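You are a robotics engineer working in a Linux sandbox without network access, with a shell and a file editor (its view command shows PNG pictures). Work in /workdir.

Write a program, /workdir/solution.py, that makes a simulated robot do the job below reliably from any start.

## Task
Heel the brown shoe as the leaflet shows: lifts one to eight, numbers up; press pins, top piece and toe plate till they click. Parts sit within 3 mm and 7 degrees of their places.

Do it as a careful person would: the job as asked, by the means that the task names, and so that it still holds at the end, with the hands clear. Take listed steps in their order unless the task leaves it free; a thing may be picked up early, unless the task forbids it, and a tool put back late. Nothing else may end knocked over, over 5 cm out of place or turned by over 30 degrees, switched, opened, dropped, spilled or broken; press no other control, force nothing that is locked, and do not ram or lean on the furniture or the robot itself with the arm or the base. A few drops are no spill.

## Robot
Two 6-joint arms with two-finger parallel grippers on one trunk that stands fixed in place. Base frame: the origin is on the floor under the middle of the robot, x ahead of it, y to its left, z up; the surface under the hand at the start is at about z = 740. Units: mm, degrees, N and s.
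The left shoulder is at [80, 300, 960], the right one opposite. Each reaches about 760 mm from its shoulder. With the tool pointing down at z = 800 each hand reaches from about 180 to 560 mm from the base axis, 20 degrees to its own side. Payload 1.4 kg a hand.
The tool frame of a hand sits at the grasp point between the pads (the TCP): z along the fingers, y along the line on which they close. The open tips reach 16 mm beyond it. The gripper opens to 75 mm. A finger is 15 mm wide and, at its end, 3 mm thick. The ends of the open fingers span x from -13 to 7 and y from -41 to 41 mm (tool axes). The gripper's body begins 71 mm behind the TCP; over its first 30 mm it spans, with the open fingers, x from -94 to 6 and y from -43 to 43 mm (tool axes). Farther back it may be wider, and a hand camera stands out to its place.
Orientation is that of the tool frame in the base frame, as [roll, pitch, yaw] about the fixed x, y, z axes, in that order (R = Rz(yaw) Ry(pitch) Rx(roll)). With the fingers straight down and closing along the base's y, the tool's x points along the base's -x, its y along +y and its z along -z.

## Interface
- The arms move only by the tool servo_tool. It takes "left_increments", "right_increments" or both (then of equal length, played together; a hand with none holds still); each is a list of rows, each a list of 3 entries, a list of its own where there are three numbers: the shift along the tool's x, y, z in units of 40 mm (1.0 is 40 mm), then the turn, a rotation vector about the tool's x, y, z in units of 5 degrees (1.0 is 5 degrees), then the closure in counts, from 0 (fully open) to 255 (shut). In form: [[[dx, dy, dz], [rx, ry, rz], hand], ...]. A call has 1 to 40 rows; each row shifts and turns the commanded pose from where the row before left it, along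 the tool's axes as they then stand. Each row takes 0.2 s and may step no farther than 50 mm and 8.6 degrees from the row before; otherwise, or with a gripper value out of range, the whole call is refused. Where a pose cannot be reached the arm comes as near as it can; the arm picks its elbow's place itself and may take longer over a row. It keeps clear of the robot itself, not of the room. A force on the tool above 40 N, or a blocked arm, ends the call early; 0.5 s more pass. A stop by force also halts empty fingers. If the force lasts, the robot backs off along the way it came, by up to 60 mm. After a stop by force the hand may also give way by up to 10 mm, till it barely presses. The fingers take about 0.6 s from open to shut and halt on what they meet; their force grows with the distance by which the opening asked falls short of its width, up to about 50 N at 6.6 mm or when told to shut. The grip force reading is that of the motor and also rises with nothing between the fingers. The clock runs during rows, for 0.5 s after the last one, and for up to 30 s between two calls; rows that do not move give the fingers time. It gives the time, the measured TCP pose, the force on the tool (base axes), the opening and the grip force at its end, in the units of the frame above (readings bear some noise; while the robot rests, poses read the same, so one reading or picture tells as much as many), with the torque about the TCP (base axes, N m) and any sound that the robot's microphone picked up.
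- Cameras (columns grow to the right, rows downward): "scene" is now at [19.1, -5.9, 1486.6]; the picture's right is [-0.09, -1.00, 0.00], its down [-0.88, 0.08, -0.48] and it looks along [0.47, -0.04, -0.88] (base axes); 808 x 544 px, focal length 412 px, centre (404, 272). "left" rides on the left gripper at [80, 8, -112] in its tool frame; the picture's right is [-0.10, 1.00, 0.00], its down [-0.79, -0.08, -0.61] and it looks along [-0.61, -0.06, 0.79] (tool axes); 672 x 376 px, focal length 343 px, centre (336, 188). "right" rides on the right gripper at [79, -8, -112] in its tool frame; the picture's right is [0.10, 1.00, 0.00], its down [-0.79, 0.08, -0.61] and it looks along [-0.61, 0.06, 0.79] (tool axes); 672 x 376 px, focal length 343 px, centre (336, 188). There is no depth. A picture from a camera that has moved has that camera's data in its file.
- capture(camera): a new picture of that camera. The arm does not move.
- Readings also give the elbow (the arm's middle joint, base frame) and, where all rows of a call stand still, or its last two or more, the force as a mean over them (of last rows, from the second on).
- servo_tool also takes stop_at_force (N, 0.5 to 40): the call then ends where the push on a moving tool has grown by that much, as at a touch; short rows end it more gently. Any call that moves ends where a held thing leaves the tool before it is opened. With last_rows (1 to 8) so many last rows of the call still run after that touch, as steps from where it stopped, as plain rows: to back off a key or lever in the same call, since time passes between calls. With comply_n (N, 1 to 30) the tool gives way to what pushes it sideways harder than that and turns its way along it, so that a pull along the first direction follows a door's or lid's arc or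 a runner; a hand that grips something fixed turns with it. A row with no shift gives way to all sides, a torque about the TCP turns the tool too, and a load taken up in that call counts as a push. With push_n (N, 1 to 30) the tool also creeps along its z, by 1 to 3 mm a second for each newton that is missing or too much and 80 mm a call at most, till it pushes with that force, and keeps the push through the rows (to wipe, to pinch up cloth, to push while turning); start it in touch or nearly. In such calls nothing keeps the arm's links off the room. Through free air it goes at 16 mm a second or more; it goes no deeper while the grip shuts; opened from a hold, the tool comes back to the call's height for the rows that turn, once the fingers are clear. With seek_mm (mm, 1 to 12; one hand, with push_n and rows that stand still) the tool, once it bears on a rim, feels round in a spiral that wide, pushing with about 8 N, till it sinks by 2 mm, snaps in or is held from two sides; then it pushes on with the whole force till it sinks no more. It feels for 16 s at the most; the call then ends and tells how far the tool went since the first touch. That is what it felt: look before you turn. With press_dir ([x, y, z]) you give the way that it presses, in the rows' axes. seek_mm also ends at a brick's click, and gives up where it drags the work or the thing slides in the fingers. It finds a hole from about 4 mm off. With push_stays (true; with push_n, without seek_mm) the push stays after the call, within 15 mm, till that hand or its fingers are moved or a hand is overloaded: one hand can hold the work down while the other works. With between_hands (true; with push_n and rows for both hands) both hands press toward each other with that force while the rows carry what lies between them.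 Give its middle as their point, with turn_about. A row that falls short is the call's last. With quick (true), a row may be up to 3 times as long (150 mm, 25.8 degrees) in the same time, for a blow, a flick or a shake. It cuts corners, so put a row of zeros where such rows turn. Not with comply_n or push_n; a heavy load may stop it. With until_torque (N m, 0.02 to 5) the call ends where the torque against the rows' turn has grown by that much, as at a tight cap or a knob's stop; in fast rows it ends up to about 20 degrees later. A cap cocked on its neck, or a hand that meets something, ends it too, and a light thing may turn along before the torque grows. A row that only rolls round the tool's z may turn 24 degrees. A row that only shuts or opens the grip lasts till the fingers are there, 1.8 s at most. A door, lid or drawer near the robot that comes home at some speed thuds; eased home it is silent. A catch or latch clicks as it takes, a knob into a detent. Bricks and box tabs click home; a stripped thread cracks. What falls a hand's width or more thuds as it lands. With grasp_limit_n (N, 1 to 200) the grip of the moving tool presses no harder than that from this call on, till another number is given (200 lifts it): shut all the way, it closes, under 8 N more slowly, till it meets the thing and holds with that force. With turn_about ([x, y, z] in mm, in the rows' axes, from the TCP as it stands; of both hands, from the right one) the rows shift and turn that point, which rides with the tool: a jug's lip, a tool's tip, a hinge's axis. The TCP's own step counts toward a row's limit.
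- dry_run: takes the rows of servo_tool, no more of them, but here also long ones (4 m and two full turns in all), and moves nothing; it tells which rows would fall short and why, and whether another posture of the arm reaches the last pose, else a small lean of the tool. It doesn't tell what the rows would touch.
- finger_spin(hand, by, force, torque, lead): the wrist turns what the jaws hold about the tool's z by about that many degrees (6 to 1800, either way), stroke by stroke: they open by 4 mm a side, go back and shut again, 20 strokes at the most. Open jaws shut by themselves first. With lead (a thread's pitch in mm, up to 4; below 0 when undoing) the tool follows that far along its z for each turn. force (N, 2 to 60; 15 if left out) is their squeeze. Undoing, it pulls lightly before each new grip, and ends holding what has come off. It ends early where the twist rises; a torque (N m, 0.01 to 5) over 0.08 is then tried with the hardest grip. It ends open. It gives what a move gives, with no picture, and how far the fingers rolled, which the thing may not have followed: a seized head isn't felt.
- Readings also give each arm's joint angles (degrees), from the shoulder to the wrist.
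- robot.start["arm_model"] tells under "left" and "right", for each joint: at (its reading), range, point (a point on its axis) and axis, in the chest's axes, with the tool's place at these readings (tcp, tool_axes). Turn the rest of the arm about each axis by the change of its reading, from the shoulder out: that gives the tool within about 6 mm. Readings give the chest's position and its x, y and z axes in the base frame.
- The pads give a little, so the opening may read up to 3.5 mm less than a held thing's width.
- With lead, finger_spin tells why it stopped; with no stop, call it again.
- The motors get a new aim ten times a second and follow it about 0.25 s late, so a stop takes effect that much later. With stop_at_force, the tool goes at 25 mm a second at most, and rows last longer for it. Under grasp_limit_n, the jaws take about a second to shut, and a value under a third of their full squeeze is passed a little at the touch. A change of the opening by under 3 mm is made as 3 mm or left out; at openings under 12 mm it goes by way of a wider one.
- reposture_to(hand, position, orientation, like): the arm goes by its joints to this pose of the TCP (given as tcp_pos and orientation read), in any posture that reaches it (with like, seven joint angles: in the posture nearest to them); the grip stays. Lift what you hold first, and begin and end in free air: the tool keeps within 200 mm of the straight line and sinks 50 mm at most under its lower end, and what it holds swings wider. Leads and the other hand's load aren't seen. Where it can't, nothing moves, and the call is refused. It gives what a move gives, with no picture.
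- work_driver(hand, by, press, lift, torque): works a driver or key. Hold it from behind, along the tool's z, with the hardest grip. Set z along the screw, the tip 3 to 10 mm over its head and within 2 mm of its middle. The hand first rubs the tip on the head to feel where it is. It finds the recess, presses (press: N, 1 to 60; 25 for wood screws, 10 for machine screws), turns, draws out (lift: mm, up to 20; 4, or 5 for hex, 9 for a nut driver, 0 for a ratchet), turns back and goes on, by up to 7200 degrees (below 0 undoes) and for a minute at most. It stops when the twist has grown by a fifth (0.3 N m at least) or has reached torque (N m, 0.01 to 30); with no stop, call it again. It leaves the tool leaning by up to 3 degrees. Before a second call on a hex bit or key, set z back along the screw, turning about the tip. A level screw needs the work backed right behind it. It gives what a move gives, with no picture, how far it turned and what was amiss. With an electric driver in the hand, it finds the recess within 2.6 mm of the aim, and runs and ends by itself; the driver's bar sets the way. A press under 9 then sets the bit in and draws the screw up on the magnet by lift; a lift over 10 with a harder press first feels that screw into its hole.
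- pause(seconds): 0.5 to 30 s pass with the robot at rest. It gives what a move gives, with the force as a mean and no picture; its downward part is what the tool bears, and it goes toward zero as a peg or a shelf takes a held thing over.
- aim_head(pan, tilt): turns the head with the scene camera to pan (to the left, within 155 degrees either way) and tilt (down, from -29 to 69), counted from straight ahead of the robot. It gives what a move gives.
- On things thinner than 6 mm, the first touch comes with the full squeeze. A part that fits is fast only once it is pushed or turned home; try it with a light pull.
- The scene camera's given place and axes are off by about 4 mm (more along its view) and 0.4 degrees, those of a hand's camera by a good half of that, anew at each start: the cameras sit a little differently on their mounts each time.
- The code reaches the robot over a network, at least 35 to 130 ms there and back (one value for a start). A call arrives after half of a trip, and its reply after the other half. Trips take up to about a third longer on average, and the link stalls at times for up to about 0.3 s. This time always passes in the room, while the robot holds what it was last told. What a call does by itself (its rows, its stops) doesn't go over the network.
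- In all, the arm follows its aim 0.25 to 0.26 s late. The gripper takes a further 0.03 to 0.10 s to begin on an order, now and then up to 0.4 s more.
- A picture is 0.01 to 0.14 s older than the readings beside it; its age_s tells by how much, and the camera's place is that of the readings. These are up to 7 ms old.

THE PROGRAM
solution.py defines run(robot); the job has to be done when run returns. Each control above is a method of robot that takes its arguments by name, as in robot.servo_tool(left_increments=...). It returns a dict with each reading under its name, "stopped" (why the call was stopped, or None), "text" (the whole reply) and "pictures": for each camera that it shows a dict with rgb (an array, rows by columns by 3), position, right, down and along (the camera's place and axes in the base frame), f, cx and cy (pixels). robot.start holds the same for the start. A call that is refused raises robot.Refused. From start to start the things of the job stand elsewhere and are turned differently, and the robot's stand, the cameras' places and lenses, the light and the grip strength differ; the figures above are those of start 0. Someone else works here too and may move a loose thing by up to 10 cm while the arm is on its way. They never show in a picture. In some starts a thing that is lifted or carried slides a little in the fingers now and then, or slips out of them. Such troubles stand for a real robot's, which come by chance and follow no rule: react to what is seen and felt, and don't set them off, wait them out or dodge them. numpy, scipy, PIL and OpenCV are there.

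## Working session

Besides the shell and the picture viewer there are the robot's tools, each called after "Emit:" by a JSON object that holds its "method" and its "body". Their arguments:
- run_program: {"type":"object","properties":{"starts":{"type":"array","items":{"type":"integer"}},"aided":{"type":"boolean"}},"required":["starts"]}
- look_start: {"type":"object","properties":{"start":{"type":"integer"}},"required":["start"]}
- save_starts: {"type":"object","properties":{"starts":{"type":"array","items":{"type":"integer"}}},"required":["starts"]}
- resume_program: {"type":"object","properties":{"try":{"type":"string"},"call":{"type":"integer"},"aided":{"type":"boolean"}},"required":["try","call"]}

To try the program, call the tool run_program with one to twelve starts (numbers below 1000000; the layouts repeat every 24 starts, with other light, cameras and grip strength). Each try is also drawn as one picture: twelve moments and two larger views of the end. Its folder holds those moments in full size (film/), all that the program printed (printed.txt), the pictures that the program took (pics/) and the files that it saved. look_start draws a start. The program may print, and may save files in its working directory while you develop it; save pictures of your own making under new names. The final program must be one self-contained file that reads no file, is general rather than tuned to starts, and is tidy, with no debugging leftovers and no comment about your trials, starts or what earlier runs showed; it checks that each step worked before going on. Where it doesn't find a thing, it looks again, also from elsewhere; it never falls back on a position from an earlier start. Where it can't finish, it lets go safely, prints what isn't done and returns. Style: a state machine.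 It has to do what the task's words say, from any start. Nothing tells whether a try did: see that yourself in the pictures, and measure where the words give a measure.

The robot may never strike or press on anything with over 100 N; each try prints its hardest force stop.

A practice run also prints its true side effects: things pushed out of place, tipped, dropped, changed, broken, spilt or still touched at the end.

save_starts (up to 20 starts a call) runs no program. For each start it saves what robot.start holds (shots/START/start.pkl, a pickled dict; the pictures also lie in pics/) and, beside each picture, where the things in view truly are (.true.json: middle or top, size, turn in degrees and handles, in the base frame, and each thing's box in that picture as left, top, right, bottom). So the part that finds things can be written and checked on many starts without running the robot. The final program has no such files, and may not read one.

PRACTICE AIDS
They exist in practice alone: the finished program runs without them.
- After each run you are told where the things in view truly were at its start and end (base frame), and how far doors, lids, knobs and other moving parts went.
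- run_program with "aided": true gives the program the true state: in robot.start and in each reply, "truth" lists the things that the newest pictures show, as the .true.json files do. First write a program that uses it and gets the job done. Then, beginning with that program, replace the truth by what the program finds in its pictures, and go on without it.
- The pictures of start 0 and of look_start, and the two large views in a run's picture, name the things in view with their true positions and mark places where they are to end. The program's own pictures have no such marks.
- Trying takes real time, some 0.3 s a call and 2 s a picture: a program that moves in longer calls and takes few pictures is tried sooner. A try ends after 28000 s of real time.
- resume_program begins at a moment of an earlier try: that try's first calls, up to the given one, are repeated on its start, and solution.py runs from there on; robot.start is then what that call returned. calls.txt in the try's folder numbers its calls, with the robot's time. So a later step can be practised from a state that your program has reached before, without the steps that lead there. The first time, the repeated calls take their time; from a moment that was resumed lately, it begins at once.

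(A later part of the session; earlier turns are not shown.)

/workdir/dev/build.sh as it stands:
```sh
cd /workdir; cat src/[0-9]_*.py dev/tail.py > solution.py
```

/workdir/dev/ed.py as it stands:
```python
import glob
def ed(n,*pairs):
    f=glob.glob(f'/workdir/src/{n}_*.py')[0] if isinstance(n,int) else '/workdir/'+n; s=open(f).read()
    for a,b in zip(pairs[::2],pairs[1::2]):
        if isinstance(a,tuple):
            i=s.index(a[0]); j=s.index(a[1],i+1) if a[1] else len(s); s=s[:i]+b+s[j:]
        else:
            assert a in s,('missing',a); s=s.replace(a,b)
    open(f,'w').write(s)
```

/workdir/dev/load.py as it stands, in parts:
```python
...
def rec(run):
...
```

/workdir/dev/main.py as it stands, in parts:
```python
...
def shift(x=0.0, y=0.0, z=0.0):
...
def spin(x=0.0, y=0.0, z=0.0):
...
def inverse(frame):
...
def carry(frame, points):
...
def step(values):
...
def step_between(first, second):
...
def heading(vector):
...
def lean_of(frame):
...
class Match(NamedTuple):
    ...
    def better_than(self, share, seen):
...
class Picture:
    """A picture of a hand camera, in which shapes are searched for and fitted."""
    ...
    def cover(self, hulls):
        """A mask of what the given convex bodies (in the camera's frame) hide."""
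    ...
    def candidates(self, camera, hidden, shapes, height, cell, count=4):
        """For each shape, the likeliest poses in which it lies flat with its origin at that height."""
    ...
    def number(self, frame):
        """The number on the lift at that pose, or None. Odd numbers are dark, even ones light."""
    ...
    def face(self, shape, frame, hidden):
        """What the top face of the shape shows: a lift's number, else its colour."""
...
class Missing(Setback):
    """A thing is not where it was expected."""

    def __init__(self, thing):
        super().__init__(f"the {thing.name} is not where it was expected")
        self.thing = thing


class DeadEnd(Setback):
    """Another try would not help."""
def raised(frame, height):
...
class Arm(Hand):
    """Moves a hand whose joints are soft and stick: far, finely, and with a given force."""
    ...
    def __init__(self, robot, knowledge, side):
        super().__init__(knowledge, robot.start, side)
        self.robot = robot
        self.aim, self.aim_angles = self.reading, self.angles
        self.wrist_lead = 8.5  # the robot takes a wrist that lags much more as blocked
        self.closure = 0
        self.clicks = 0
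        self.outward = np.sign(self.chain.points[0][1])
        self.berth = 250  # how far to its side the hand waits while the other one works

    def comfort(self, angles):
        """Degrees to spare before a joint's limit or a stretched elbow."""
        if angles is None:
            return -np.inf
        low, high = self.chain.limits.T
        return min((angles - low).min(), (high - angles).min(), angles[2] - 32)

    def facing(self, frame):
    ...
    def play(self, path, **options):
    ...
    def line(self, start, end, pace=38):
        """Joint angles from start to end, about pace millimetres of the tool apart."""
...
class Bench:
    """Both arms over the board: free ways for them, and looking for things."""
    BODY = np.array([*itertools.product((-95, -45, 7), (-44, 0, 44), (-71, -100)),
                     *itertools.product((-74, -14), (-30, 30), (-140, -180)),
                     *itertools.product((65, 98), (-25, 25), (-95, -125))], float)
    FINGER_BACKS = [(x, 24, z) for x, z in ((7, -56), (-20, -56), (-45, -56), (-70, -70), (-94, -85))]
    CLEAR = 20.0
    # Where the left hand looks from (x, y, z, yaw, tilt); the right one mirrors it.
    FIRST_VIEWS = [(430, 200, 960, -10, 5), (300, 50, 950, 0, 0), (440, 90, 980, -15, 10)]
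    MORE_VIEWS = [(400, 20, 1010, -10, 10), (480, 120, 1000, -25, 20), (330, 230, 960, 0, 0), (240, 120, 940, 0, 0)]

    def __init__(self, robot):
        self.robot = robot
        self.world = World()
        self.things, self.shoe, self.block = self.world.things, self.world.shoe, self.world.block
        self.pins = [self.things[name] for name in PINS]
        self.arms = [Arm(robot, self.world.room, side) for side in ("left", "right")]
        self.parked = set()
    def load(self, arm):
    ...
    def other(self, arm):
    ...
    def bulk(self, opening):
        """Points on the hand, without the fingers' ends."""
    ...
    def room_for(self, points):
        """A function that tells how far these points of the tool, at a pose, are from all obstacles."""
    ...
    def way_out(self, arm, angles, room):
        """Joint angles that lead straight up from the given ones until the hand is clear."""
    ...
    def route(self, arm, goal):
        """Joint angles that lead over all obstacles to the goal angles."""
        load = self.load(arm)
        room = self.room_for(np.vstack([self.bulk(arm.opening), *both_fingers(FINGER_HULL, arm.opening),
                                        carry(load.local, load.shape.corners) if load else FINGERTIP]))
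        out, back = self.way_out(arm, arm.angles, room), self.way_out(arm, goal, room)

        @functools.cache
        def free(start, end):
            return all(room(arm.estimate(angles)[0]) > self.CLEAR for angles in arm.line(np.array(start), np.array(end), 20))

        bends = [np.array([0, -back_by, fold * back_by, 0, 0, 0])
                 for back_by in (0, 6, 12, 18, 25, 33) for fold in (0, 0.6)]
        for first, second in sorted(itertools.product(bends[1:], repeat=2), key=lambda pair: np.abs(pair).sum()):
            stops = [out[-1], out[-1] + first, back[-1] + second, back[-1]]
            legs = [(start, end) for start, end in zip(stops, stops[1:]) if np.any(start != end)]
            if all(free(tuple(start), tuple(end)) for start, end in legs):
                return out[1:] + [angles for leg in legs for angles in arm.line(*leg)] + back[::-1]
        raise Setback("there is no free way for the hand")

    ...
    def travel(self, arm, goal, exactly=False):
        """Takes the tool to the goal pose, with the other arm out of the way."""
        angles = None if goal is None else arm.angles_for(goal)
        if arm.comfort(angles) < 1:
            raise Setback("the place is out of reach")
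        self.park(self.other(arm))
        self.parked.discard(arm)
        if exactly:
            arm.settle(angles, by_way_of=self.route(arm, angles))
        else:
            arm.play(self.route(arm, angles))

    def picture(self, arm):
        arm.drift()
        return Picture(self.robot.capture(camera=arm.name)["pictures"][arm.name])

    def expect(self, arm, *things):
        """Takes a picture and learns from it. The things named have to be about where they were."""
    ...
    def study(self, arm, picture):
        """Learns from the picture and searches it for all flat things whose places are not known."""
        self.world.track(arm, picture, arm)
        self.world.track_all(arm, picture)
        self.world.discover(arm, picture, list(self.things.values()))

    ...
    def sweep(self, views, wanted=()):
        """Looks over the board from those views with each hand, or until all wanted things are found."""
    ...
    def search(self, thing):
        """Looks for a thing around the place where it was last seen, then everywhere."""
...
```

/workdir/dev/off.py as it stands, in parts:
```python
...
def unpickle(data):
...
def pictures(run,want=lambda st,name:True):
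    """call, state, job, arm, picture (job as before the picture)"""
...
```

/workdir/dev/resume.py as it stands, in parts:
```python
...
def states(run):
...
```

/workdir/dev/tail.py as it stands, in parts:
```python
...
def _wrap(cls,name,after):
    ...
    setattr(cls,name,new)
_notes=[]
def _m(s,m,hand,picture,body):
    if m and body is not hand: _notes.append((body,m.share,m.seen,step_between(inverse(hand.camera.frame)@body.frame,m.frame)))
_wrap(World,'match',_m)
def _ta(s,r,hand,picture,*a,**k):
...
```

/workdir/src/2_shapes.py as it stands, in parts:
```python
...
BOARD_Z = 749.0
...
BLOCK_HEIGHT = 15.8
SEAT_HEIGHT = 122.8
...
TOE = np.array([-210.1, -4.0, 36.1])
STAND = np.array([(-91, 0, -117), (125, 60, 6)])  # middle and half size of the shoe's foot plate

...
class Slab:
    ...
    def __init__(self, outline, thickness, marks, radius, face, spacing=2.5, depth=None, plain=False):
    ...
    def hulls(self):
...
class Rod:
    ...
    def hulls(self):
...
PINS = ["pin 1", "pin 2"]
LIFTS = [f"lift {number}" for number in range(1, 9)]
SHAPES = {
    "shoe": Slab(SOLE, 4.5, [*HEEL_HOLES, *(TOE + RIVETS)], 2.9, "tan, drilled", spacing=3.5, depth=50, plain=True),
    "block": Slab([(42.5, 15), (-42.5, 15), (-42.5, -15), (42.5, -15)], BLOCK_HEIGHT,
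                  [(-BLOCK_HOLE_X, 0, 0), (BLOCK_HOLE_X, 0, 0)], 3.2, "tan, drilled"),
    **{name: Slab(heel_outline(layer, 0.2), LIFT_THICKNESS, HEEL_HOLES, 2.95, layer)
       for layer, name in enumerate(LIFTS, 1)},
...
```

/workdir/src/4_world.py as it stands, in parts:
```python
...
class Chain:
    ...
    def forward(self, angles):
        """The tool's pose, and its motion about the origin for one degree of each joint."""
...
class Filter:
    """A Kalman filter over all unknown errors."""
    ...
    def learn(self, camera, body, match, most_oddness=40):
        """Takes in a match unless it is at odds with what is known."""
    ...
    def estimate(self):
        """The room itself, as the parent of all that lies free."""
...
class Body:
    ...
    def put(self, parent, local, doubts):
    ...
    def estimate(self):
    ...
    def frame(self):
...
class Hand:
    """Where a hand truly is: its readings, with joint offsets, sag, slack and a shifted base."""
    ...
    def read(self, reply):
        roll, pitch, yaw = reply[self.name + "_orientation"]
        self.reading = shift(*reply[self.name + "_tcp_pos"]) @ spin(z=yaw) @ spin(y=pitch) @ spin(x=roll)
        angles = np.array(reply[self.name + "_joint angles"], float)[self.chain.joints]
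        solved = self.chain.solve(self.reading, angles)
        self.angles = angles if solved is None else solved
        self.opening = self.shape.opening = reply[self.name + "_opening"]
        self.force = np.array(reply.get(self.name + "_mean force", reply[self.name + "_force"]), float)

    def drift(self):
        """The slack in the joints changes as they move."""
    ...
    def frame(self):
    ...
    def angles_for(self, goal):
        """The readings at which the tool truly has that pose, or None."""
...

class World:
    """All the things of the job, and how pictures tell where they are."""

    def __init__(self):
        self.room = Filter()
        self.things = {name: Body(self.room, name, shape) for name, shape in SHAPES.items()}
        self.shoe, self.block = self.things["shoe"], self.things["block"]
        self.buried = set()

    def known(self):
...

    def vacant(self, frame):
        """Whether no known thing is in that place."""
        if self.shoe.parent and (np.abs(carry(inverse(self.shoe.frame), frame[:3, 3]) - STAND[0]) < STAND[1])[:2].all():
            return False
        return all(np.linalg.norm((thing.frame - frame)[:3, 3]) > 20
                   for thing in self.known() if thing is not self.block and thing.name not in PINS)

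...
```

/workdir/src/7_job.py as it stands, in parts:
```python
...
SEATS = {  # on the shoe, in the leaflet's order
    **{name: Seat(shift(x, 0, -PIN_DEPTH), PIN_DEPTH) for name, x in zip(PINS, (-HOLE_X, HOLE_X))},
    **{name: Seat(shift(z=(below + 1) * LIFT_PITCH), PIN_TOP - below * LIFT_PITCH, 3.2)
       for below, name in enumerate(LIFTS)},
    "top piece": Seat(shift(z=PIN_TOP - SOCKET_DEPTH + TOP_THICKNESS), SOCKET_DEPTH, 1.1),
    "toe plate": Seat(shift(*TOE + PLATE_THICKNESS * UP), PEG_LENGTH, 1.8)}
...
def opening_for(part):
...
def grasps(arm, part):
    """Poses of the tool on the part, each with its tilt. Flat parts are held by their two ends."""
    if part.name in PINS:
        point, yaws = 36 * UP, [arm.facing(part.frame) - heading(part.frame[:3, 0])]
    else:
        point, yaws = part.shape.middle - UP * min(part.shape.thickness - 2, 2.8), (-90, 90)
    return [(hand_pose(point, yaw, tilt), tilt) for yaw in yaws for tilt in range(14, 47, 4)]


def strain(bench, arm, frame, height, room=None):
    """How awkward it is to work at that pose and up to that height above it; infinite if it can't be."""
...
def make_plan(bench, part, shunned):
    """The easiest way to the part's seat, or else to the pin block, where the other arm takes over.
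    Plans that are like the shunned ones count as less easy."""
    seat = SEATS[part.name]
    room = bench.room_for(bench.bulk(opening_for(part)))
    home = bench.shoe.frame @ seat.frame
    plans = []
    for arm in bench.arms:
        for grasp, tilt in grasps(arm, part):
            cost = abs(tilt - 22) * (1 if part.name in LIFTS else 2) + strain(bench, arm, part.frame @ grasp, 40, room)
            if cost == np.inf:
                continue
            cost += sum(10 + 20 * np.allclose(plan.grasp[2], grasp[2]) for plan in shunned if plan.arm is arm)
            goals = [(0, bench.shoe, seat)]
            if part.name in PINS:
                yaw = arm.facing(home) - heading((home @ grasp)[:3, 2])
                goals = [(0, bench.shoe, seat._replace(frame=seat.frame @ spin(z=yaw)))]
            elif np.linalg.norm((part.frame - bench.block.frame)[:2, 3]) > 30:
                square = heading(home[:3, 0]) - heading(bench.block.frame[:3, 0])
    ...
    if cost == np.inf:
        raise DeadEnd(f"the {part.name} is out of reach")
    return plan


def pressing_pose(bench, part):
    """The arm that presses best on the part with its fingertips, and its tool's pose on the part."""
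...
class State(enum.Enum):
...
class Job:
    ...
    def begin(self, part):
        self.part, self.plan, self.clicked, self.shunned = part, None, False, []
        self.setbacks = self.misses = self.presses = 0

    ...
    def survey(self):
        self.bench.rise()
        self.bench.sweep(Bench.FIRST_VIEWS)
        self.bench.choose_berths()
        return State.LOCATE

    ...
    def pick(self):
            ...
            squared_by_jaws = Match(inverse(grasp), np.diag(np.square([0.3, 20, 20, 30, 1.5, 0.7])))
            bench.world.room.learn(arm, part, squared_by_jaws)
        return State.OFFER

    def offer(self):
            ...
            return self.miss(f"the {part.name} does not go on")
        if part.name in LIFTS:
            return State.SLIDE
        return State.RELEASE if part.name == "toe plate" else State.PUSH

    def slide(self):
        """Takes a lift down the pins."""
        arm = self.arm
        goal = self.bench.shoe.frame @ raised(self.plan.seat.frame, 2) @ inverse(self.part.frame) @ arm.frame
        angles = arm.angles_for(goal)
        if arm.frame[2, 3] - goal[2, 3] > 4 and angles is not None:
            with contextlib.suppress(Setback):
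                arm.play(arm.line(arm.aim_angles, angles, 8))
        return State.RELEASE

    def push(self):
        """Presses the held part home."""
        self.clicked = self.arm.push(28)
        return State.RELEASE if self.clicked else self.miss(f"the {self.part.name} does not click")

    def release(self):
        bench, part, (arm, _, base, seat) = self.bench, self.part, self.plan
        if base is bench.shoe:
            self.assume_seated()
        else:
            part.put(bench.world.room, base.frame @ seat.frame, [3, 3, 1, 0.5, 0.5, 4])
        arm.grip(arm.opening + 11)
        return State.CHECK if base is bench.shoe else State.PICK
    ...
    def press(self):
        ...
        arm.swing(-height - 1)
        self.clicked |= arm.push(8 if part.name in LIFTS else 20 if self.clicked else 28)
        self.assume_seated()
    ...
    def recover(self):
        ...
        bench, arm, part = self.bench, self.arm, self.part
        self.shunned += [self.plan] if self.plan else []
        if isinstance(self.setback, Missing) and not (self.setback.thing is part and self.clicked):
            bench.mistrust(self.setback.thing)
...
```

Emit:
{"method": "run_program", "body": {"starts": [0], "aided": true}}

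```text
start 0: the program ran to its end; ended at 64 s after 24 calls; force stops 0; side effects: none; picture: runs/022_start0/film.png
truly, at the start (base frame, mm): number one heel lift middle [540.0, 305.0, 760.0], turned -90.0 degrees; number two heel lift middle [425.0, -281.0, 760.0], turned -90.0 degrees; number three heel lift middle [425.0, 197.0, 760.0], turned -90.0 degrees; number four heel lift middle [540.0, -389.0, 760.0], turned -90.0 degrees; number five heel lift middle [540.0, 195.0, 760.0], turned -90.0 degrees; number six heel lift middle [425.0, 298.0, 760.0], turned -90.0 degrees; number seven heel lift middle [425.0, -393.0, 760.0], turned -90.0 degrees; number eight heel lift middle [540.0, -289.0, 760.0], turned -90.0 degrees; heel pin middle [345.0, -110.0, 775.0], turned -90.0 degrees; rubber top piece middle [345.0, 30.0, 762.0], turned -90.0 degrees; toe plate middle [344.0, -197.0, 757.0], turned -90.0 degrees; brown lasted shoe middle [500.0, -75.0, 828.0], turned -90.0 degrees; heel building board middle [455.0, -45.0, 752.0], turned -90.0 degrees; blue sock middle [706.0, -469.0, 743.0], its own corners (two of the hem, then the upper outer ends) [[647.0, -611.0, 745.0], [777.0, -479.0, 744.0], [722.0, -305.0, 745.0], [664.0, -327.0, 748.0]], the middle of its top edge [693.0, -489.0, 743.0], 100% lying open; red flannel middle [719.0, 506.0, 758.0], its own corners [[663.0, 558.0, 741.0], [694.0, 451.0, 741.0], [825.0, 431.0, 741.0], [774.0, 617.0, 741.0]], 35% lying open; yellow duster middle [783.0, 309.0, 756.0], its own corners [[884.0, 357.0, 741.0], [858.0, 244.0, 741.0], [793.0, 209.0, 771.0], [671.0, 314.0, 741.0]], 36% lying open
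truly, at the end (base frame, mm): number one heel lift middle [540.0, 305.0, 760.0], turned -90.0 degrees; number two heel lift middle [425.0, -281.0, 760.0], turned -90.0 degrees; number three heel lift middle [425.0, 197.0, 760.0], turned -90.0 degrees; number four heel lift middle [540.0, -389.0, 760.0], turned -90.0 degrees; number five heel lift middle [540.0, 195.0, 760.0], turned -90.0 degrees; number six heel lift middle [425.0, 298.0, 760.0], turned -90.0 degrees; number seven heel lift middle [425.0, -393.0, 760.0], turned -90.0 degrees; number eight heel lift middle [540.0, -289.0, 760.0], turned -90.0 degrees; heel pin middle [345.0, -110.0, 775.0], turned -90.0 degrees; rubber top piece middle [345.0, 30.0, 762.0], turned -90.0 degrees; toe plate middle [344.0, -197.0, 757.0], turned -90.0 degrees; brown lasted shoe middle [500.0, -75.0, 828.0], turned -90.0 degrees; heel building board middle [455.0, -45.0, 752.0], turned -90.0 degrees; blue sock middle [706.0, -469.0, 743.0], its own corners (two of the hem, then the upper outer ends) [[647.0, -611.0, 745.0], [777.0, -479.0, 744.0], [722.0, -305.0, 745.0], [664.0, -327.0, 748.0]], the middle of its top edge [693.0, -489.0, 743.0], 100% lying open; yellow duster middle [783.0, 309.0, 756.0], its own corners [[884.0, 357.0, 741.0], [858.0, 244.0, 741.0], [793.0, 209.0, 771.0], [671.0, 314.0, 741.0]], 36% lying open; heel leaflet middle [763.0, -53.0, 873.0], turned -90.0 degrees
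fresh [ 0.03 -0.01 -0.15  0.06  0.05  0.12]
fresh [-0.07 -0.09 -0.13 -0.17  0.13  0.08]
fresh [ 0.09  0.1  -0.16 -0.22  0.11  0.05]
fresh [ 0.02 -0.14 -0.09 -0.27 -0.07 -0.04]
after stop [ 0.03 -0.11 -0.05 -0.05  0.04  0.1 ]
after stop [ 0.03 -0.12 -0.13 -0.05  0.05  0.02]
after stop [-0.04 -0.24  0.04 -0.21  0.    0.19]
reposture [ 0.15 -1.2  -2.5   0.06 -0.5  -0.09] 24.7 clock: 24.7
left_tcp_pos: [496.2, 198.8, 965.9]
left_orientation: [-179.7, 25.9, -179.6]
left_force: [-9.4, 0.9, -3.7]
left_ft_torque: [0.0, -0.1, 0.1]
left_opening: 75.0
left_finger_force: 0.0
left_j
after reposture [ 0.04 -0.06  0.02 -0.37 -0.11 -0.01]
after reposture [ 0.08 -0.   -0.09 -0.22 -0.04  0.06]
after reposture [-0.03 -0.22 -0.1   0.09 -0.11 -0.14]
fresh [-0.01 -0.12  0.06 -0.26  0.05 -0.05]
reposture [ 1.36  0.   -0.06  0.03 -0.2  -0.19] 40.2 clock: 40.2
left_tcp_pos: [263.8, 99.5, 923.3]
left_orientation: [-179.6, 19.9, -179.7]
left_force: [-4.0, 4.4, -2.7]
left_ft_torque: [-0.03, -0.07, 0.04]
left_opening: 75.0
left_finger_force: 0.0
lef
after reposture [-0.07 -0.1  -0.12 -0.2  -0.14 -0.12]
after reposture [-0.07 -0.11  0.03 -0.04 -0.15  0.12]
after reposture [-0.03 -0.25  0.08 -0.05 -0.06 -0.05]
fresh [ 0.01 -0.17  0.04 -0.35 -0.05  0.04]
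reposture [ 2.    0.89  0.24  0.13 -0.2  -0.19] 55.1 clock: 55.1
left_tcp_pos: [257.9, 98.3, 922.6]
left_orientation: [-179.6, 19.8, 180.0]
left_force: [-1.1, 0.4, -0.3]
left_ft_torque: [-0.01, -0.06, 0.1]
left_opening: 75.0
left_finger_force: 0.0
left_
after reposture [ 0.07 -0.13  0.11 -0.1  -0.02  0.05]
after reposture [ 0.04 -0.03 -0.06 -0.21  0.03 -0.07]
after reposture [ 0.03 -0.16  0.03  0.24  0.05 -0.05]
```

```bash
cd /workdir/dev; cat h7.py h8.py | head -60; cat > i1.py <<'EOF'
from off import *
import re
for run in ('021_start25','021_start32'):
    f=open('/workdir/runs/'+run+'/rec.pkl','rb'); S=pickle.load(f); H={k:Hand(Filter(),S,k) for k in('left','right')}; aim={k:H[k].reading for k in H}; c=0
    try:
        while 1:
            n,kw,d=pickle.load(f); c+=1
            for k in H:
                rows=kw.get(k+'_increments')
                if not rows: continue
                m=re.search(r'row (\d+): (.*?); short by ([\d.]+)',d['text']); H[k].read(d)
                for i,(a,b,g) in enumerate(rows,1):
                    aim[k]=aim[k]@step(np.r_[np.array(a)*40,np.array(b)*5])
                    if m and i==int(m[1]): print(run[-2:],c,k[0],'tcp',aim[k][:3,3].round(),'cam',carry(aim[k],(80,0,-112)).round(),'tilt %.0f yaw %.0f'%(180-lean_of(aim[k]),heading(aim[k][:3,1])-90),m[2][-12:],m[3])
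                if m or d['stopped']: aim[k]=H[k].reading
    except EOFError: pass
EOF
python i1.py
```

```text
from load import *
import re
for run in ['021_start25','021_start32','014_start1','014_start11']:
    f=open('/workdir/runs/'+run+'/rec.pkl','rb'); S=pickle.load(f); H={k:Hand(Filter(),S,k) for k in('left','right')}; i=0; seen=set()
    try:
        while 1:
            n,kw,d=pickle.load(f); i+=1
            for k,v in d.items():
                if 'out of reach' in k:
                    h=H[k.split()[0]]; h.read(d); key=tuple((h.angles/8).round())
                    if key in seen: continue
                    seen.add(key); T=h.reading
                    print(run[4:],i,h.name[0],re.findall(r'would ([^;]*)',v)[:1],'q',h.angles.round(),'tcp',T[:3,3].round(),'cam',h.camera.frame[:3,3].round(),'wr',carry(T,(-45,0,-185)).round(),'el',np.round(d[h.name+'_elbow']))
    except EOFError: pass
from load import *
import re
for run,lo,hi in [('021_start32',104,165),('021_start25',110,142)]:
    f=open('/workdir/runs/'+run+'/rec.pkl','rb'); S=pickle.load(f); H={k:Hand(Filter(),S,k) for k in('left','right')}; i=0; A={k:h.reading for k,h in H.items()}
    while i<hi:
        n,kw,d=pickle.load(f); i+=1
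        for k,h in H.items():
            rows=kw.get(k+'_increments')
            if not rows: continue
            for a,b,g in rows: A[k]=A[k]@step(np.r_[np.array(a)*40,np.array(b)*5])
            h.read(d); o=[v for kk,v in d.items() if 'out of reach' in kk]
            if i>=lo and (len(rows)>=9 or o): print(run[4:],i,k[0],len(rows),h.angles-h.chain.solve(A[k]),re.sub("the arm would meet the robot's body; ",'',o[0])[:90] if o else '')
            if i==107: print(d['text'][:300])
25 113 r tcp [293.  11. 798.] cam [171.   9. 860.] tilt 27 yaw 2 robot's body 7.0
25 118 r tcp [293.  11. 798.] cam [171.   9. 860.] tilt 27 yaw 2 robot's body 12.0
25 135 r tcp [293.  12. 811.] cam [164.  10. 859.] tilt 34 yaw 2 robot's body 16.0
25 139 r tcp [293.  12. 811.] cam [164.  10. 859.] tilt 34 yaw 2 robot's body 15.0
25 156 r tcp [293.  16. 793.] cam [173.  17. 862.] tilt 25 yaw 1 robot's body 7.0
25 160 r tcp [292.  11. 796.] cam [173.  10. 865.] tilt 24 yaw 2 robot's body 9.0
25 183 r tcp [288.   8. 781.] cam [173.   7. 857.] tilt 21 yaw 2 robot's body 18.0
25 189 r tcp [291.  12. 784.] cam [175.   8. 859.] tilt 22 yaw 2 robot's body 7.0
25 225 l tcp [290.  19. 785.] cam [176.  23. 861.] tilt 21 yaw -3 robot's body 4.0
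25 307 r tcp [291.   8. 788.] cam [176.   2. 863.] tilt 21 yaw 3 robot's body 4.0
25 312 r tcp [292.  10. 778.] cam [178.   5. 855.] tilt 21 yaw 2 robot's body 4.0
25 358 l tcp [291.  12. 779.] cam [178.  12. 857.] tilt 20 yaw -0 robot's body 7.0
25 653 r tcp [291.  12. 784.] cam [176.   4. 859.] tilt 22 yaw 3 robot's body 4.0
25 658 r tcp [288.   8. 783.] cam [175.   3. 862.] tilt 20 yaw 2 robot's body 7.0
25 708 r tcp [292.   7. 765.] cam [187.  10. 854.] tilt 14 yaw 2 robot's body 3.0
25 714 r tcp [288.   8. 780.] cam [183.  10. 868.] tilt 15 yaw 2 robot's body 9.0
25 750 l tcp [297.  19. 779.] cam [183.  17. 855.] tilt 21 yaw 1 robot's body 5.0
25 815 r tcp [292.  12. 788.] cam [174.   6. 858.] tilt 24 yaw 2 robot's body 7.0
25 820 r tcp [288.   8. 786.] cam [174.   5. 862.] tilt 21 yaw 2 robot's body 8.0
25 841 r tcp [295.  12. 781.] cam [184.   7. 862.] tilt 18 yaw 3 robot's body 4.0
25 847 r tcp [295.  12. 781.] cam [184.   6. 862.] tilt 18 yaw 3 robot's body 4.0
25 876 r tcp [288.   6. 777.] cam [173.   1. 853.] tilt 21 yaw 4 robot's body 19.0
25 883 r tcp [290.   8. 778.] cam [175.   4. 853.] tilt 22 yaw 3 robot's body 17.0
25 911 l tcp [290.  17. 784.] cam [177.  17. 861.] tilt 20 yaw -1 robot's body 5.0
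25 1016 l tcp [291.  16. 786.] cam [172.   8. 855.] tilt 25 yaw 3 robot's body 16.0
25 1071 l tcp [287. 137. 775.] cam [175. 141. 854.] tilt 20 yaw -3 robot's body 17.0
25 1078 l tcp [293. 131. 775.] cam [183. 136. 857.] tilt 18 yaw -3 robot's body 4.0
25 1082 l tcp [294. 131. 796.] cam [174. 134. 864.] tilt 25 yaw -2 robot's body 7.0
25 1089 r tcp [292. 127. 785.] cam [179. 123. 863.] tilt 20 yaw 2 robot's body 5.0
25 1204 l tcp [293.  15. 805.] cam [168.  17. 863.] tilt 29 yaw -2 robot's body 12.0
25 1210 l tcp [288.  18. 787.] cam [175.  18. 864.] tilt 20 yaw -1 robot's body 6.0
25 1215 r tcp [307. -20. 831.] cam [174. -26. 864.] tilt 41 yaw 4 robot's body 6.0
25 1221 l tcp [289.  16. 820.] cam [160.  11. 869.] tilt 33 yaw 1 robot's body 10.0
32 107 r tcp [293.   8. 789.] cam [174.   3. 857.] tilt 25 yaw 2 robot's body 12.0
32 112 r tcp [291.   7. 785.] cam [172.   4. 854.] tilt 24 yaw 2 robot's body 17.0
32 133 r tcp [288.   8. 783.] cam [173.   6. 860.] tilt 21 yaw 2 robot's body 10.0
32 138 r tcp [287.   6. 779.] cam [174.   6. 857.] tilt 20 yaw 2 robot's body 16.0
```

```bash
cd /workdir/dev; sed -i 's/enumerate(rows,1)/enumerate(rows,0)/' i1.py; python i1.py | cut -c1-110 | awk 'NR%2'
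```

```text
25 113 r tcp [294.  16. 795.] cam [172.  16. 857.] tilt 28 yaw 1 robot's body 7.0
25 135 r tcp [293.  12. 811.] cam [164.  10. 859.] tilt 34 yaw 2 robot's body 16.0
25 156 r tcp [293.  10. 802.] cam [174.   6. 871.] tilt 24 yaw 2 robot's body 7.0
25 183 r tcp [299.  18. 790.] cam [181.  20. 862.] tilt 23 yaw -0 robot's body 18.0
25 225 l tcp [302.  10. 792.] cam [185.  11. 864.] tilt 23 yaw -1 robot's body 4.0
25 312 r tcp [301.  17. 788.] cam [185.  15. 862.] tilt 22 yaw 1 robot's body 4.0
25 653 r tcp [300.  19. 794.] cam [182.  13. 865.] tilt 23 yaw 1 robot's body 4.0
25 708 r tcp [291.   6. 762.] cam [187.   9. 852.] tilt 14 yaw 2 robot's body 3.0
25 750 l tcp [307.  12. 788.] cam [190.   8. 861.] tilt 22 yaw 2 robot's body 5.0
25 820 r tcp [300.  18. 795.] cam [182.  18. 866.] tilt 23 yaw 0 robot's body 8.0
25 847 r tcp [304.  19. 790.] cam [190.  15. 868.] tilt 20 yaw 1 robot's body 4.0
25 883 r tcp [301.  18. 787.] cam [183.  16. 858.] tilt 23 yaw 2 robot's body 17.0
25 1016 l tcp [302.   7. 793.] cam [181.  -5. 857.] tilt 26 yaw 5 robot's body 16.0
25 1078 l tcp [305. 126. 783.] cam [193. 128. 862.] tilt 19 yaw -1 robot's body 4.0
25 1089 r tcp [301. 135. 796.] cam [184. 132. 869.] tilt 22 yaw 1 robot's body 5.0
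25 1210 l tcp [299.   9. 795.] cam [183.   5. 869.] tilt 22 yaw 2 robot's body 6.0
25 1221 l tcp [289.  16. 820.] cam [160.  11. 869.] tilt 33 yaw 1 robot's body 10.0
32 112 r tcp [303.  17. 794.] cam [181.  17. 858.] tilt 26 yaw -0 robot's body 17.0
32 138 r tcp [299.  16. 788.] cam [183.  19. 862.] tilt 22 yaw 0 robot's body 16.0
```

```bash
cd /workdir/dev; cat > /tmp/e.py <<'EOF'
import sys; sys.path.insert(0,'/workdir/dev')
from ed import ed
ed(5,'''        """Degrees to spare before a joint's limit or a stretched elbow."""''','''        """Degrees to spare before a joint's limit, a stretched elbow, or the camera meeting the trunk."""''',
'''        return min((angles - low).min(), (high - angles).min(), angles[2] - 32)
''','''        x, _, z = (self.chain.forward(angles)[0] @ self.camera.local)[:3, 3]
        off_trunk = max(x - 175, min(x - 110, z - 865))
        return min((angles - low).min(), (high - angles).min(), angles[2] - 32, off_trunk / 4)
''',
'''        self.wrist_lead = 8.5''','''        self.astray = False  # after a stop, the aim is known only roughly
        self.wrist_lead = 8.5''',
'''                self.aim, self.aim_angles = self.reading, self.angles
                return False
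        return True
''','''                self.aim, self.aim_angles, self.astray = self.reading, self.angles, True
                return False
        return True

    def renew_aim(self):
        """In free air, makes the present pose the robot's aim."""
        with contextlib.suppress(self.robot.Refused):
            reply = self.robot.reposture_to(hand=self.name, **self.posture)
            self.aim, self.aim_angles, self.astray = self.reading, self.angles, False
            self.read(reply)
''')
ed(4,'''        roll, pitch, yaw = reply[self.name + "_orientation"]
        self.reading = shift(*reply[self.name + "_tcp_pos"]) @ spin(z=yaw) @ spin(y=pitch) @ spin(x=roll)
        angles = np.array(reply[self.name + "_joint angles"], float)[self.chain.joints]
''','''        position, (roll, pitch, yaw), angles = (np.array(reply[f"{self.name}_{key}"], float).tolist()
                                                for key in ("tcp_pos", "orientation", "joint angles"))
        self.posture = {"position": position, "orientation": [roll, pitch, yaw], "like": angles}
        self.reading = shift(*position) @ spin(z=yaw) @ spin(y=pitch) @ spin(x=roll)
        angles = np.array(angles)[self.chain.joints]
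''','''        self.force = np.array(reply.get(self.name + "_mean force", reply[self.name + "_force"]), float)
''','')
ed(6,'''            return all(room(arm.estimate(angles)[0]) > self.CLEAR for angles in arm.line(np.array(start), np.array(end), 20))
''','''            return all(room(arm.estimate(angles)[0]) > self.CLEAR and arm.comfort(angles) >= least_comfort
                       for angles in arm.line(np.array(start), np.array(end), 20))
''','''self.way_out(arm, goal, room)

''','''self.way_out(arm, goal, room)
        least_comfort = min(0, arm.comfort(out[-1]), arm.comfort(back[-1])) - 1

''','''            arm.play(self.route(arm, angles))

    def picture''','''            arm.play(self.route(arm, angles))
        if arm.astray:
            arm.renew_aim()

    def picture''')
ed(7,'for tilt in range(14, 47, 4)]','for tilt in range(-6, 51, 4)]')
ed('dev/tail.py','_notes=[]\n','''_notes=[]
_wrap(Hand,'read',lambda s,r,reply:setattr(s,'force',np.array(reply.get(s.name+'_mean force',reply[s.name+'_force']),float)))
Arm.astray=False
''')
EOF
python /tmp/e.py; grep -n "force" ../src/*.py | grep "\.force"; cat > i2.py <<'EOF'
from off import *
for run in sys.argv[1:]:
    job=[unpickle(b) for c,t,b in states(run) if t=='pick'][-1]; b=job.bench; part=b.things['top piece']; seat=SEATS['top piece']
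    part.shape=SHAPES[part.name]
    room=b.room_for(b.bulk(opening_for(part))); print(run,part.frame[:3,3],b.shoe.frame[:3,3],[a.berth for a in b.arms])
    for arm in b.arms:
        print(arm.name,arm.knowledge.values[arm.offsets],arm.knowledge.values[arm.base],arm.chain.limits.T)
        for g,t in grasps(arm,part)[:15]:
            A=part.frame@g; B=b.shoe.frame@seat.frame@g
            print(t,'%.0f %.0f gap %.0f'%(strain(b,arm,A,40,room),strain(b,arm,B,28,room),room(A)),*[None if q is None else q.round() for q in (arm.angles_for(A),arm.angles_for(raised(B,28)))])
EOF
python i2.py 021_start34
```

```text
021_start34 [473.24 -32.63 759.66] [494.22 -37.61 872.05] [np.float64(212.0983108519916), np.float64(350.0)]
left [ 0.63  0.23 -0.59 -0.94  0.85  0.6 ] [-8.16 -0.74  3.66] [[-148.  -88.    2.  -88.    2. -118.]
 [ 173.  118.  175.   88.  178.  118.]]
-6 inf inf gap -26 [  42.   59.   66.   51.   93. -138.] None
-2 inf inf gap -31 [  41.   62.   59.   58.   90. -139.] None
2 inf inf gap -36 [  40.   66.   50.   66.   88. -140.] None
6 inf inf gap -44 [  40.   72.   38.   75.   85. -141.] None
10 inf inf gap -46 None None
14 inf inf gap -45 None None
18 inf inf gap -41 None None
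22 inf inf gap -36 None None
26 inf inf gap -38 None None
30 inf inf gap -43 None None
34 inf 26 gap -47 None [ 41.  51.  39.  63. 110.  35.]
38 inf 0 gap -42 None [ 42.  45.  51.  54. 113.  34.]
42 inf 0 gap -46 None [ 42.  41.  60.  46. 116.  34.]
46 inf 0 gap -45 None [ 43.  38.  68.  38. 119.  33.]
50 inf 0 gap -45 None [ 44.  35.  74.  30. 121.  32.]
right [ 0.22  0.02 -0.21  2.69  2.   -2.93] [ 1.95  2.32 -1.33] [[-148.  -88.    2.  -88.    2. -118.]
 [ 173.  118.  175.   88.  178.  118.]]
-6 inf inf gap -26 [  37.   48.   88.   37.   92. -139.] None
-2 inf inf gap -31 [  36.   50.   82.   43.   89. -140.] None
2 inf inf gap -36 [  35.   52.   76.   50.   87. -141.] None
6 inf inf gap -44 [  34.   56.   70.   57.   85. -142.] None
10 inf inf gap -46 [  33.   59.   62.   64.   83. -143.] None
14 inf inf gap -45 [  33.   64.   53.   72.   81. -145.] None
18 inf inf gap -41 [  32.   70.   42.   81.   79. -146.] [32. 59. 20. 83. 98. 34.]
22 inf 20 gap -36 [  31.   82.   17.   97.   77. -147.] [ 32.  48.  41.  69. 100.  34.]
26 inf 0 gap -38 None [ 33.  42.  53.  60. 102.  34.]
30 inf 0 gap -43 None [ 34.  37.  62.  53. 105.  34.]
34 inf 0 gap -47 None [ 35.  34.  69.  45. 107.  34.]
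38 inf 0 gap -42 None [ 36.  30.  76.  39. 110.  33.]
42 inf 0 gap -46 None [ 37.  27.  82.  32. 112.  33.]
46 inf 0 gap -45 None [ 38.  25.  88.  25. 115.  32.]
50 inf 0 gap -45 None [ 39.  23.  93.  18. 117.  31.]
```

```bash
cd /workdir; grep -n "found\|XX" runs/021_start34/log.txt | cut -c1-150; ls runs/021_start34 | head -20; cat runs/021_start34/printed.txt | head; python - <<'EOF'
import pickle
f=open('/workdir/runs/021_start34/rec.pkl','rb'); S=pickle.load(f); c=0; last=None
for t in S['truth']:
    if 'top' in t['name']: print(0,t['centre'])
try:
    while 1:
        n,kw,d=pickle.load(f); c+=1
        for t in d.get('truth') or []:
            if 'top' in t['name'] and t['centre']!=last: last=t['centre']; print(c,last,t['yaw'])
except EOFError: pass
EOF
```

```text
3:[0 0] found lift 1 [546.75 244.56 760.55] 89.0
4:[0 0] found lift 3 [428.43 139.15 758.27] 89.2
5:[0 0] found lift 6 [427.04 246.59 762.04] 89.5
8:[1 2] found lift 2 [ 416.75 -334.73  759.97] 85.5
9:[1 2] found lift 7 [ 410.52 -444.72  755.61] 86.0
10:[1 2] found lift 8 [ 533.68 -345.81  761.68] 84.7
11:[1 2] found block [ 351.97 -134.16  764.84] -93.8
14:[5 8] found lift 4 [ 537.58 -451.95  756.46] 89.1
15:[5 8] found top piece [482.24 -27.34 757.38] -90.7
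18:[7 11] found toe plate [ 340.38 -242.46  760.3 ] 90.9
21:[9 14] found lift 5 [545.03 139.03 760.07] 89.5
22:[9 14] found shoe [500.95 -37.28 871.82] 89.1
400:[250 390] XX pick top piece the top piece is out of reach
calls.txt
film
film.png
log.txt
o000.jpg
o001.jpg
o005.jpg
o007.jpg
o009.jpg
o012.jpg
o014.jpg
o016.jpg
o020.jpg
o023.jpg
o025.jpg
o027.jpg
o029.jpg
o033.jpg
o043.jpg
o044.jpg
Stopped: the top piece is out of reach. Not done: top piece, toe plate.
5 [345.0, -20.0, 762.0] -90.0
```

```bash
cd /workdir; cat dev/sh.py; python dev/sh.py 021_start34 5,7,12,16 2 0.6
```

```text
import sys,cv2,glob,numpy as np,os
# sh.py run ids [cols scale x0 x1 y0 y1 gamma]; an id may be run:id
ids=sys.argv[2].split(','); a=[float(x) for x in sys.argv[3:]]; a+=[2,.5,0,1344,0,578,1][len(a):]; cols=int(a[0]); x0,x1,y0,y1=map(int,a[2:6])
I=[]; run=sys.argv[1]
for i in ids:
    if ':' in i: run,i=i.split(':')
    d=run if run[0]=='/' else glob.glob('/workdir/runs/'+run)[0]
    f=min(glob.glob(d+'/o*.jpg'),key=lambda f:abs(int(os.path.basename(f)[1:-4])-int(i)+.1))
    im=cv2.resize(cv2.imread(f)[y0:y1,x0:x1],None,fx=a[1],fy=a[1],interpolation=cv2.INTER_AREA); im=((im/255.)**a[6]*255).astype(np.uint8); cv2.putText(im,os.path.basename(f)[1:-4],(3,16),0,.55,(0,255,255),2); I.append(im)
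while len(I)%cols: I.append(I[0]*0)
cv2.imwrite('/workdir/v/s.png',np.vstack([np.hstack(I[i:i+cols]) for i in range(0,len(I),cols)]))
```

View /workdir/v/s.png

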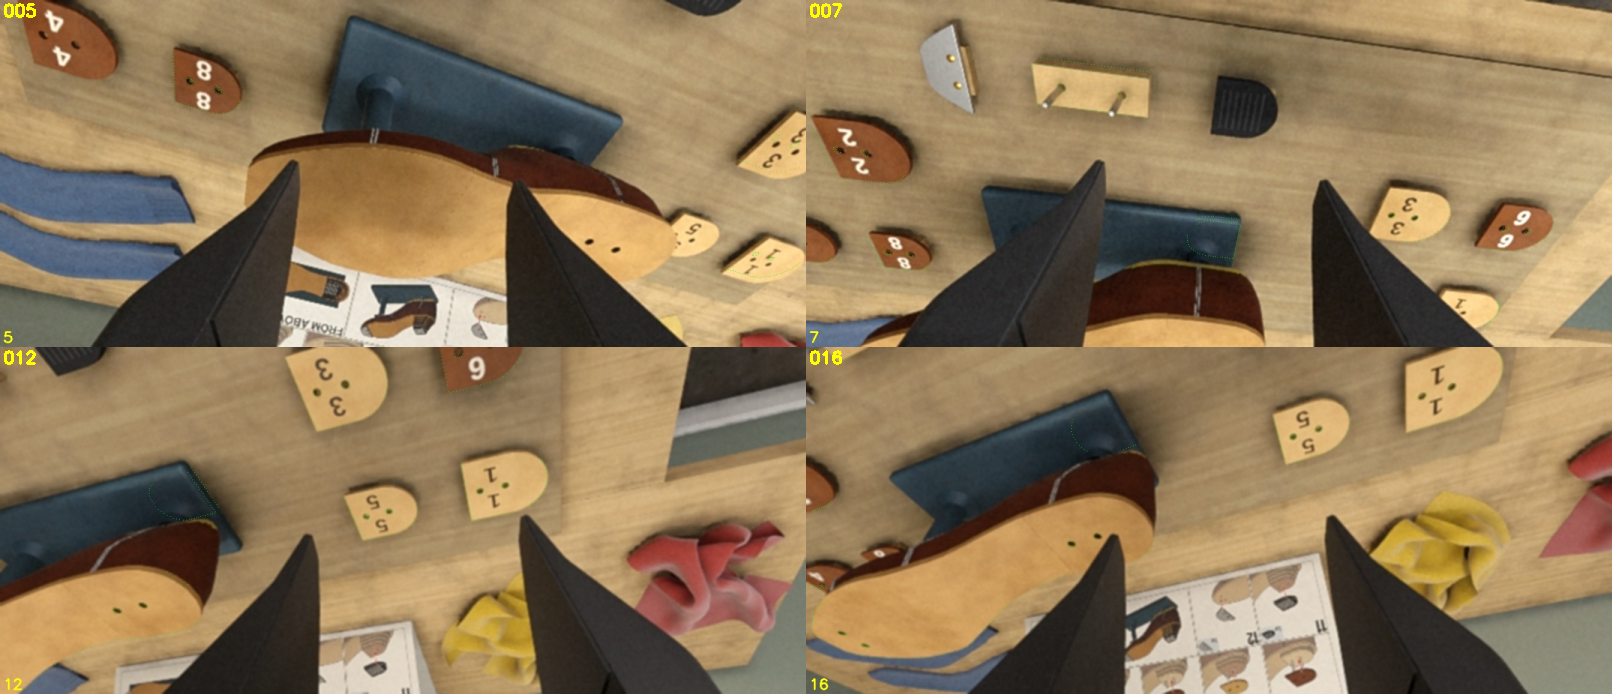

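```bash
cd /workdir/dev; cat > /tmp/e.py <<'EOF'
import sys; sys.path.insert(0,'/workdir/dev')
from ed import ed
ed(4,('    def vacant',''),'''    def may_lie_at(self, thing, frame):
        """Whether nothing that could pass for the thing is in that place. A lift's number is proof enough."""
        if thing.name in LIFTS or thing is self.shoe:
            return True
        if not self.shoe.parent:
            return thing is self.block
        on_stand = (np.abs(carry(inverse(self.shoe.frame), frame[:3, 3]) - STAND[0]) < STAND[1]).all()
        return not on_stand and all(np.linalg.norm((other.frame - frame)[:3, 3]) > 20 for other in self.known()
                                    if other.parent is self.room and other is not self.block)

    def verify(self, hand, picture, thing, guess, doubts):
        """Takes the guessed place of a flat thing if its outline and face are seen there."""
        thing.put(self.room, guess, doubts)
        match, hidden = self.match(hand, picture, thing), self.hidden(hand, picture, thing)
        thing.parent = None
        least = 0.72 if thing.name in LIFTS else 0.87 if thing is self.shoe else 0.8
        if not (match and match.better_than(least, 0.65) and self.may_lie_at(thing, guess)
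                and picture.face(thing.shape, match.frame, hidden) == thing.shape.face):
            return False
        thing.put(self.room, guess, [40, 40, *doubts[2:5], 15])
        if not self.room.learn(hand.camera, thing, match, 20):
            thing.parent = None
        return thing.parent is not None

    def discover(self, hand, picture):
        """Searches the whole picture for the flat things whose places are not known.
        A part that has been lost may also lie askew, or up on the shoe."""
        parts = [self.things[name] for name in (*LIFTS, "top piece", "toe plate")]
        lost = [part for part in parts if part.last_seen is not None]
        searches = [*(Search([self.shoe], SEAT_HEIGHT, cell=5, camera_tip=tip) for tip in (0, 2, -2, 4, -4)),
                    Search(parts, 11, 6), Search([self.block], BLOCK_HEIGHT), Search(lost, 14, 6, 8),
                    *(Search(lost, SEAT_HEIGHT + height, 8, 12) for height in (12, 28, 42))]
        hidden = picture.cover([carry(inverse(hand.camera.frame) @ hand.frame, hull) for hull in hand.shape.hulls()])
        for things, height, height_doubt, lean, cell, camera_tip in searches:
            things = [thing for thing in things if not thing.parent]
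            if things:
                guesses = picture.candidates(hand.camera.frame @ spin(x=camera_tip), hidden,
                                             [thing.shape for thing in things], BOARD_Z + height, cell)
                for thing, frames in zip(things, guesses):
                    any(self.verify(hand, picture, thing, frame, [cell, cell, height_doubt, lean, lean, 5])
                        for frame in frames)
''','''class World:
''','''class Search(NamedTuple):
    """Which things to look for, at what height over the board, and how exactly."""
    things: list
    height: float
    height_doubt: float = 0.5
    lean: float = 0.2
    cell: float = 2.0
    camera_tip: float = 0.0


class World:
''')
ed(2,'''STAND = np.array([(-91, 0, -117), (125, 60, 6)])  # middle and half size of the shoe's foot plate''',
 '''STAND = np.array([(-91, 0, -90), (125, 60, 40)])  # middle and half size of the shoe's stand''')
ed(6,'self.world.discover(arm, picture, list(self.things.values()))','self.world.discover(arm, picture)')
ed(7,('    def slide','    def release'),'''    def slide(self):
        """Takes the held part down the pins as far as it has yet to go, and turns it square to the shoe."""
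        arm, frame, home = self.arm, self.part.frame, self.bench.shoe.frame @ self.plan.seat.frame
        miss = step_between(home, frame)
        goal = raised(home, 2) if miss[2] > 6 else frame @ spin(z=-miss[5])
        angles = arm.angles_for(goal @ inverse(frame) @ arm.frame)
        if angles is not None:
            with contextlib.suppress(Setback):
                arm.play(arm.line(arm.aim_angles, angles, 8))
        return State.RELEASE

    def push(self):
        """Presses the held part home."""
        self.clicked = self.arm.push(28)
        if not self.clicked:
            return self.miss(f"the {self.part.name} does not click")
        if self.part.name in PINS:
            return State.RELEASE
        self.bench.expect(self.arm, self.part)
        return State.SLIDE

''','''            bench.world.room.learn(arm, part, squared_by_jaws)
        return State.OFFER
''','''            bench.world.room.learn(arm, part, squared_by_jaws)
        return State.SLIDE if self.clicked else State.OFFER
''',('''        if part.name in LIFTS:
            home = miss''','    def press'),'''        if part.name == "top piece" and self.clicked and abs(miss[5]) > 4 + self.presses:
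            self.presses += 1
            return State.PICK
        lies_flat = miss[2] < 1.5 + 0.5 * self.presses and lean_of(step(miss)) < 3 + self.presses
        return State.ADVANCE if self.clicked or (part.name in LIFTS and lies_flat) else State.PRESS

''','arm.push(8 if part.name in LIFTS else 20 if self.clicked else 28)','arm.push(8 if part.name in LIFTS else 28)',
'self.clicked |= arm.push','self.clicked = arm.push',
'''        self.shunned += [self.plan] if self.plan else []
''','''        if self.clicked and part.parent is arm:
            return State.RELEASE
        self.shunned += [self.plan] if self.plan else []
''','self.presses','self.touch_ups',
'''        raise DeadEnd(f"the {part.name} is out of reach")''','''        raise Missing(part, "out of reach")''')
ed(5,'''    def __init__(self, thing):
        super().__init__(f"the {thing.name} is not where it was expected")''','''    def __init__(self, thing, how="not where it was expected"):
        super().__init__(f"the {thing.name} is {how}")''')
EOF
python /tmp/e.py; cat > i3.py <<'EOF'
"""replays the survey of runs offline"""
from off import *
notes=[]
_v=World.verify
def v(s,hand,picture,thing,guess,doubts):
    r=_v(s,hand,picture,thing,guess,doubts)
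    if r: notes.append((thing.name,last[0].share))
    return r
World.verify=v; last=[None]; _m=World.match
def m(s,*a): last[0]=_m(s,*a); return last[0]
World.match=m
class R: pass
for run in sys.argv[1:]:
    f=open(run+'/rec.pkl','rb'); R.start=pickle.load(f); b=Bench(R); n=0; out=''; t=time.time()
    for a in b.arms: b.study(a,Picture(R.start['pictures'][a.name]))
    while n<6:
        name,kw,d=pickle.load(f)
        if name=='servo_tool':
            for a in b.arms:
                if a.name+'_increments' in kw: a.read(d)
        if name=='capture':
            n+=1; a=b.arms[kw['camera']=='right']; s=dict(d['pictures'][a.name]); s['rgb']=cv2.imdecode(s['rgb'],1); a.drift(); b.study(a,Picture(s))
            out+=' '.join('%s%s %.2f'%(k[:3],k[-1],s) for k,s in notes if 'lift' not in k)+' |'; notes.clear()
    print(run[-11:],out,'MISSING',[k for k,t in b.things.items() if not t.parent and 'pin' not in k],[carry(inverse(b.shoe.frame),b.things[k].frame[:3,3])[:2].round() for k in('top piece','toe plate') if b.things[k].parent],'%.0fs'%(time.time()-t))
EOF
python i3.py ../runs/021_start2* > /tmp/a.txt & python i3.py ../runs/021_start[34]*; wait; cat /tmp/a.txt
```

```text
021_start30  |blok 0.93 |shoe 0.99 | |tope 1.00 toee 0.97 | | MISSING [] [array([ 11., 155.]), array([-205.,  157.])] 8s
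021_start32  |blok 0.99 |shoe 0.97 | |tope 0.98 toee 1.00 | | MISSING ['lift 6'] [array([ 14., 153.]), array([-206.,  156.])] 7s
021_start34 blok 0.97 | |shoe 0.99 | |tope 1.00 toee 0.93 | | MISSING [] [array([ 12., 158.]), array([-204.,  160.])] 8s
021_start35  |blok 0.96 |shoe 1.00 | |tope 1.00 toee 0.98 | | MISSING [] [array([ 12., 156.]), array([-205.,  157.])] 13s
021_start36 shoe 0.98 |toee 0.98 blok 0.97 | | |tope 0.97 | | MISSING [] [array([ 12., 156.]), array([-205.,  156.])] 8s
021_start43 blok 0.92 | |shoe 0.99 |tope 1.00 |toee 0.97 | | MISSING [] [array([ 12., 155.]), array([-204.,  158.])] 9s
021_start46 shoe 0.99 |tope 1.00 toee 0.97 blok 0.91 | | | | | MISSING [] [array([ 12., 156.]), array([-206.,  156.])] 6s
021_start24 shoe 0.98 |tope 0.95 toee 1.00 blok 0.89 | | | | | MISSING [] [array([ 16., 151.]), array([-206.,  155.])] 5s
021_start25  |blok 0.94 |shoe 0.92 | |tope 1.00 toee 1.00 | | MISSING [] [array([ 14., 153.]), array([-205.,  156.])] 7s
021_start26 blok 0.95 | | | | | | MISSING ['shoe', 'lift 6', 'top piece', 'toe plate'] [] 14s
021_start27 blok 0.94 | | | | | | MISSING ['shoe', 'top piece', 'toe plate'] [] 13s
021_start28 blok 0.96 | |shoe 1.00 |tope 1.00 |toee 0.98 | | MISSING ['lift 7'] [array([ 13., 155.]), array([-205.,  156.])] 11s
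```

```bash
cd /workdir/dev; cat > /tmp/e.py <<'EOF'
import sys; sys.path.insert(0,'/workdir/dev')
from ed import ed
ed(4,('    def may_lie_at','    def verify'),'''    def may_lie_at(self, thing, frame):
        """Whether nothing that could pass for the thing is in that place, such as the dark stand."""
        if thing.shape.face in ("black", "grey") and not (
                self.shoe.parent and (np.abs((inverse(self.shoe.frame) @ frame)[:3, 3] - STAND[0]) > STAND[1]).any()):
            return False
        return all(np.linalg.norm((other.frame - frame)[:3, 3]) > 15 for other in self.known()
                   if other.parent is self.room and other is not self.block)

''')
ed(7,'''        self.bench.sweep(Bench.FIRST_VIEWS)
''','''        self.bench.sweep(Bench.FIRST_VIEWS)
        self.bench.sweep(Bench.MORE_VIEWS, [thing for thing in self.bench.things.values() if thing.name not in PINS])
''')
ed(6,'(240, 120, 940, 0, 0)]','(270, 120, 950, 0, 0)]')
EOF
python /tmp/e.py; cat > i4.py <<'EOF'
from off import *
_v=World.verify
def v(s,hand,picture,thing,guess,doubts):
    r=_v(s,hand,picture,thing,guess,doubts); m=last[0]
    if m and m.share>.55: print('   ',r,guess[:3,3].round(),'%.0f'%heading(guess[:3,0]),'%.2f %.2f'%(m.share,m.seen),picture.number(m.frame),(hand.camera.frame@m.frame)[:3,2:].T.ravel())
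    return r
World.verify=v; last=[None]; _m=World.match
def m(s,*a): last[0]=_m(s,*a); return last[0]
World.match=m
for c,st,job,arm,pic in pictures('021_start36',lambda st,n:st=='locate' and n=='lift 2'):
    for t in job.bench.things.values():
        if t.name not in PINS: t.shape=SHAPES[t.name]
    t=time.time(); print(c,[(w['centre'],w['yaw'],w['tilt']) for w in job.truth if 'two' in w['name']]); job.bench.study(arm,pic); print('  ->',job.part.parent and carry(job.part.frame,job.part.shape.middle),'%.1fs'%(time.time()-t))
EOF
python i4.py
```

```text
Traceback (most recent call last):
  File "/workdir/dev/i4.py", line 10, in <module>
    for c,st,job,arm,pic in pictures('021_start36',lambda st,n:st=='locate' and n=='lift 2'):
                            ~~~~~~~~^^^^^^^^^^^^^^^^^^^^^^^^^^^^^^^^^^^^^^^^^^^^^^^^^^^^^^^^
  File "/workdir/dev/off.py", line 20, in pictures
    job=unpickle(b)
  File "/workdir/dev/off.py", line 9, in unpickle
    return U(io.BytesIO(data)).load()
           ~~~~~~~~~~~~~~~~~~~~~~~~^^
TypeError: Seat.__new__() takes from 2 to 4 positional arguments but 5 were given
```

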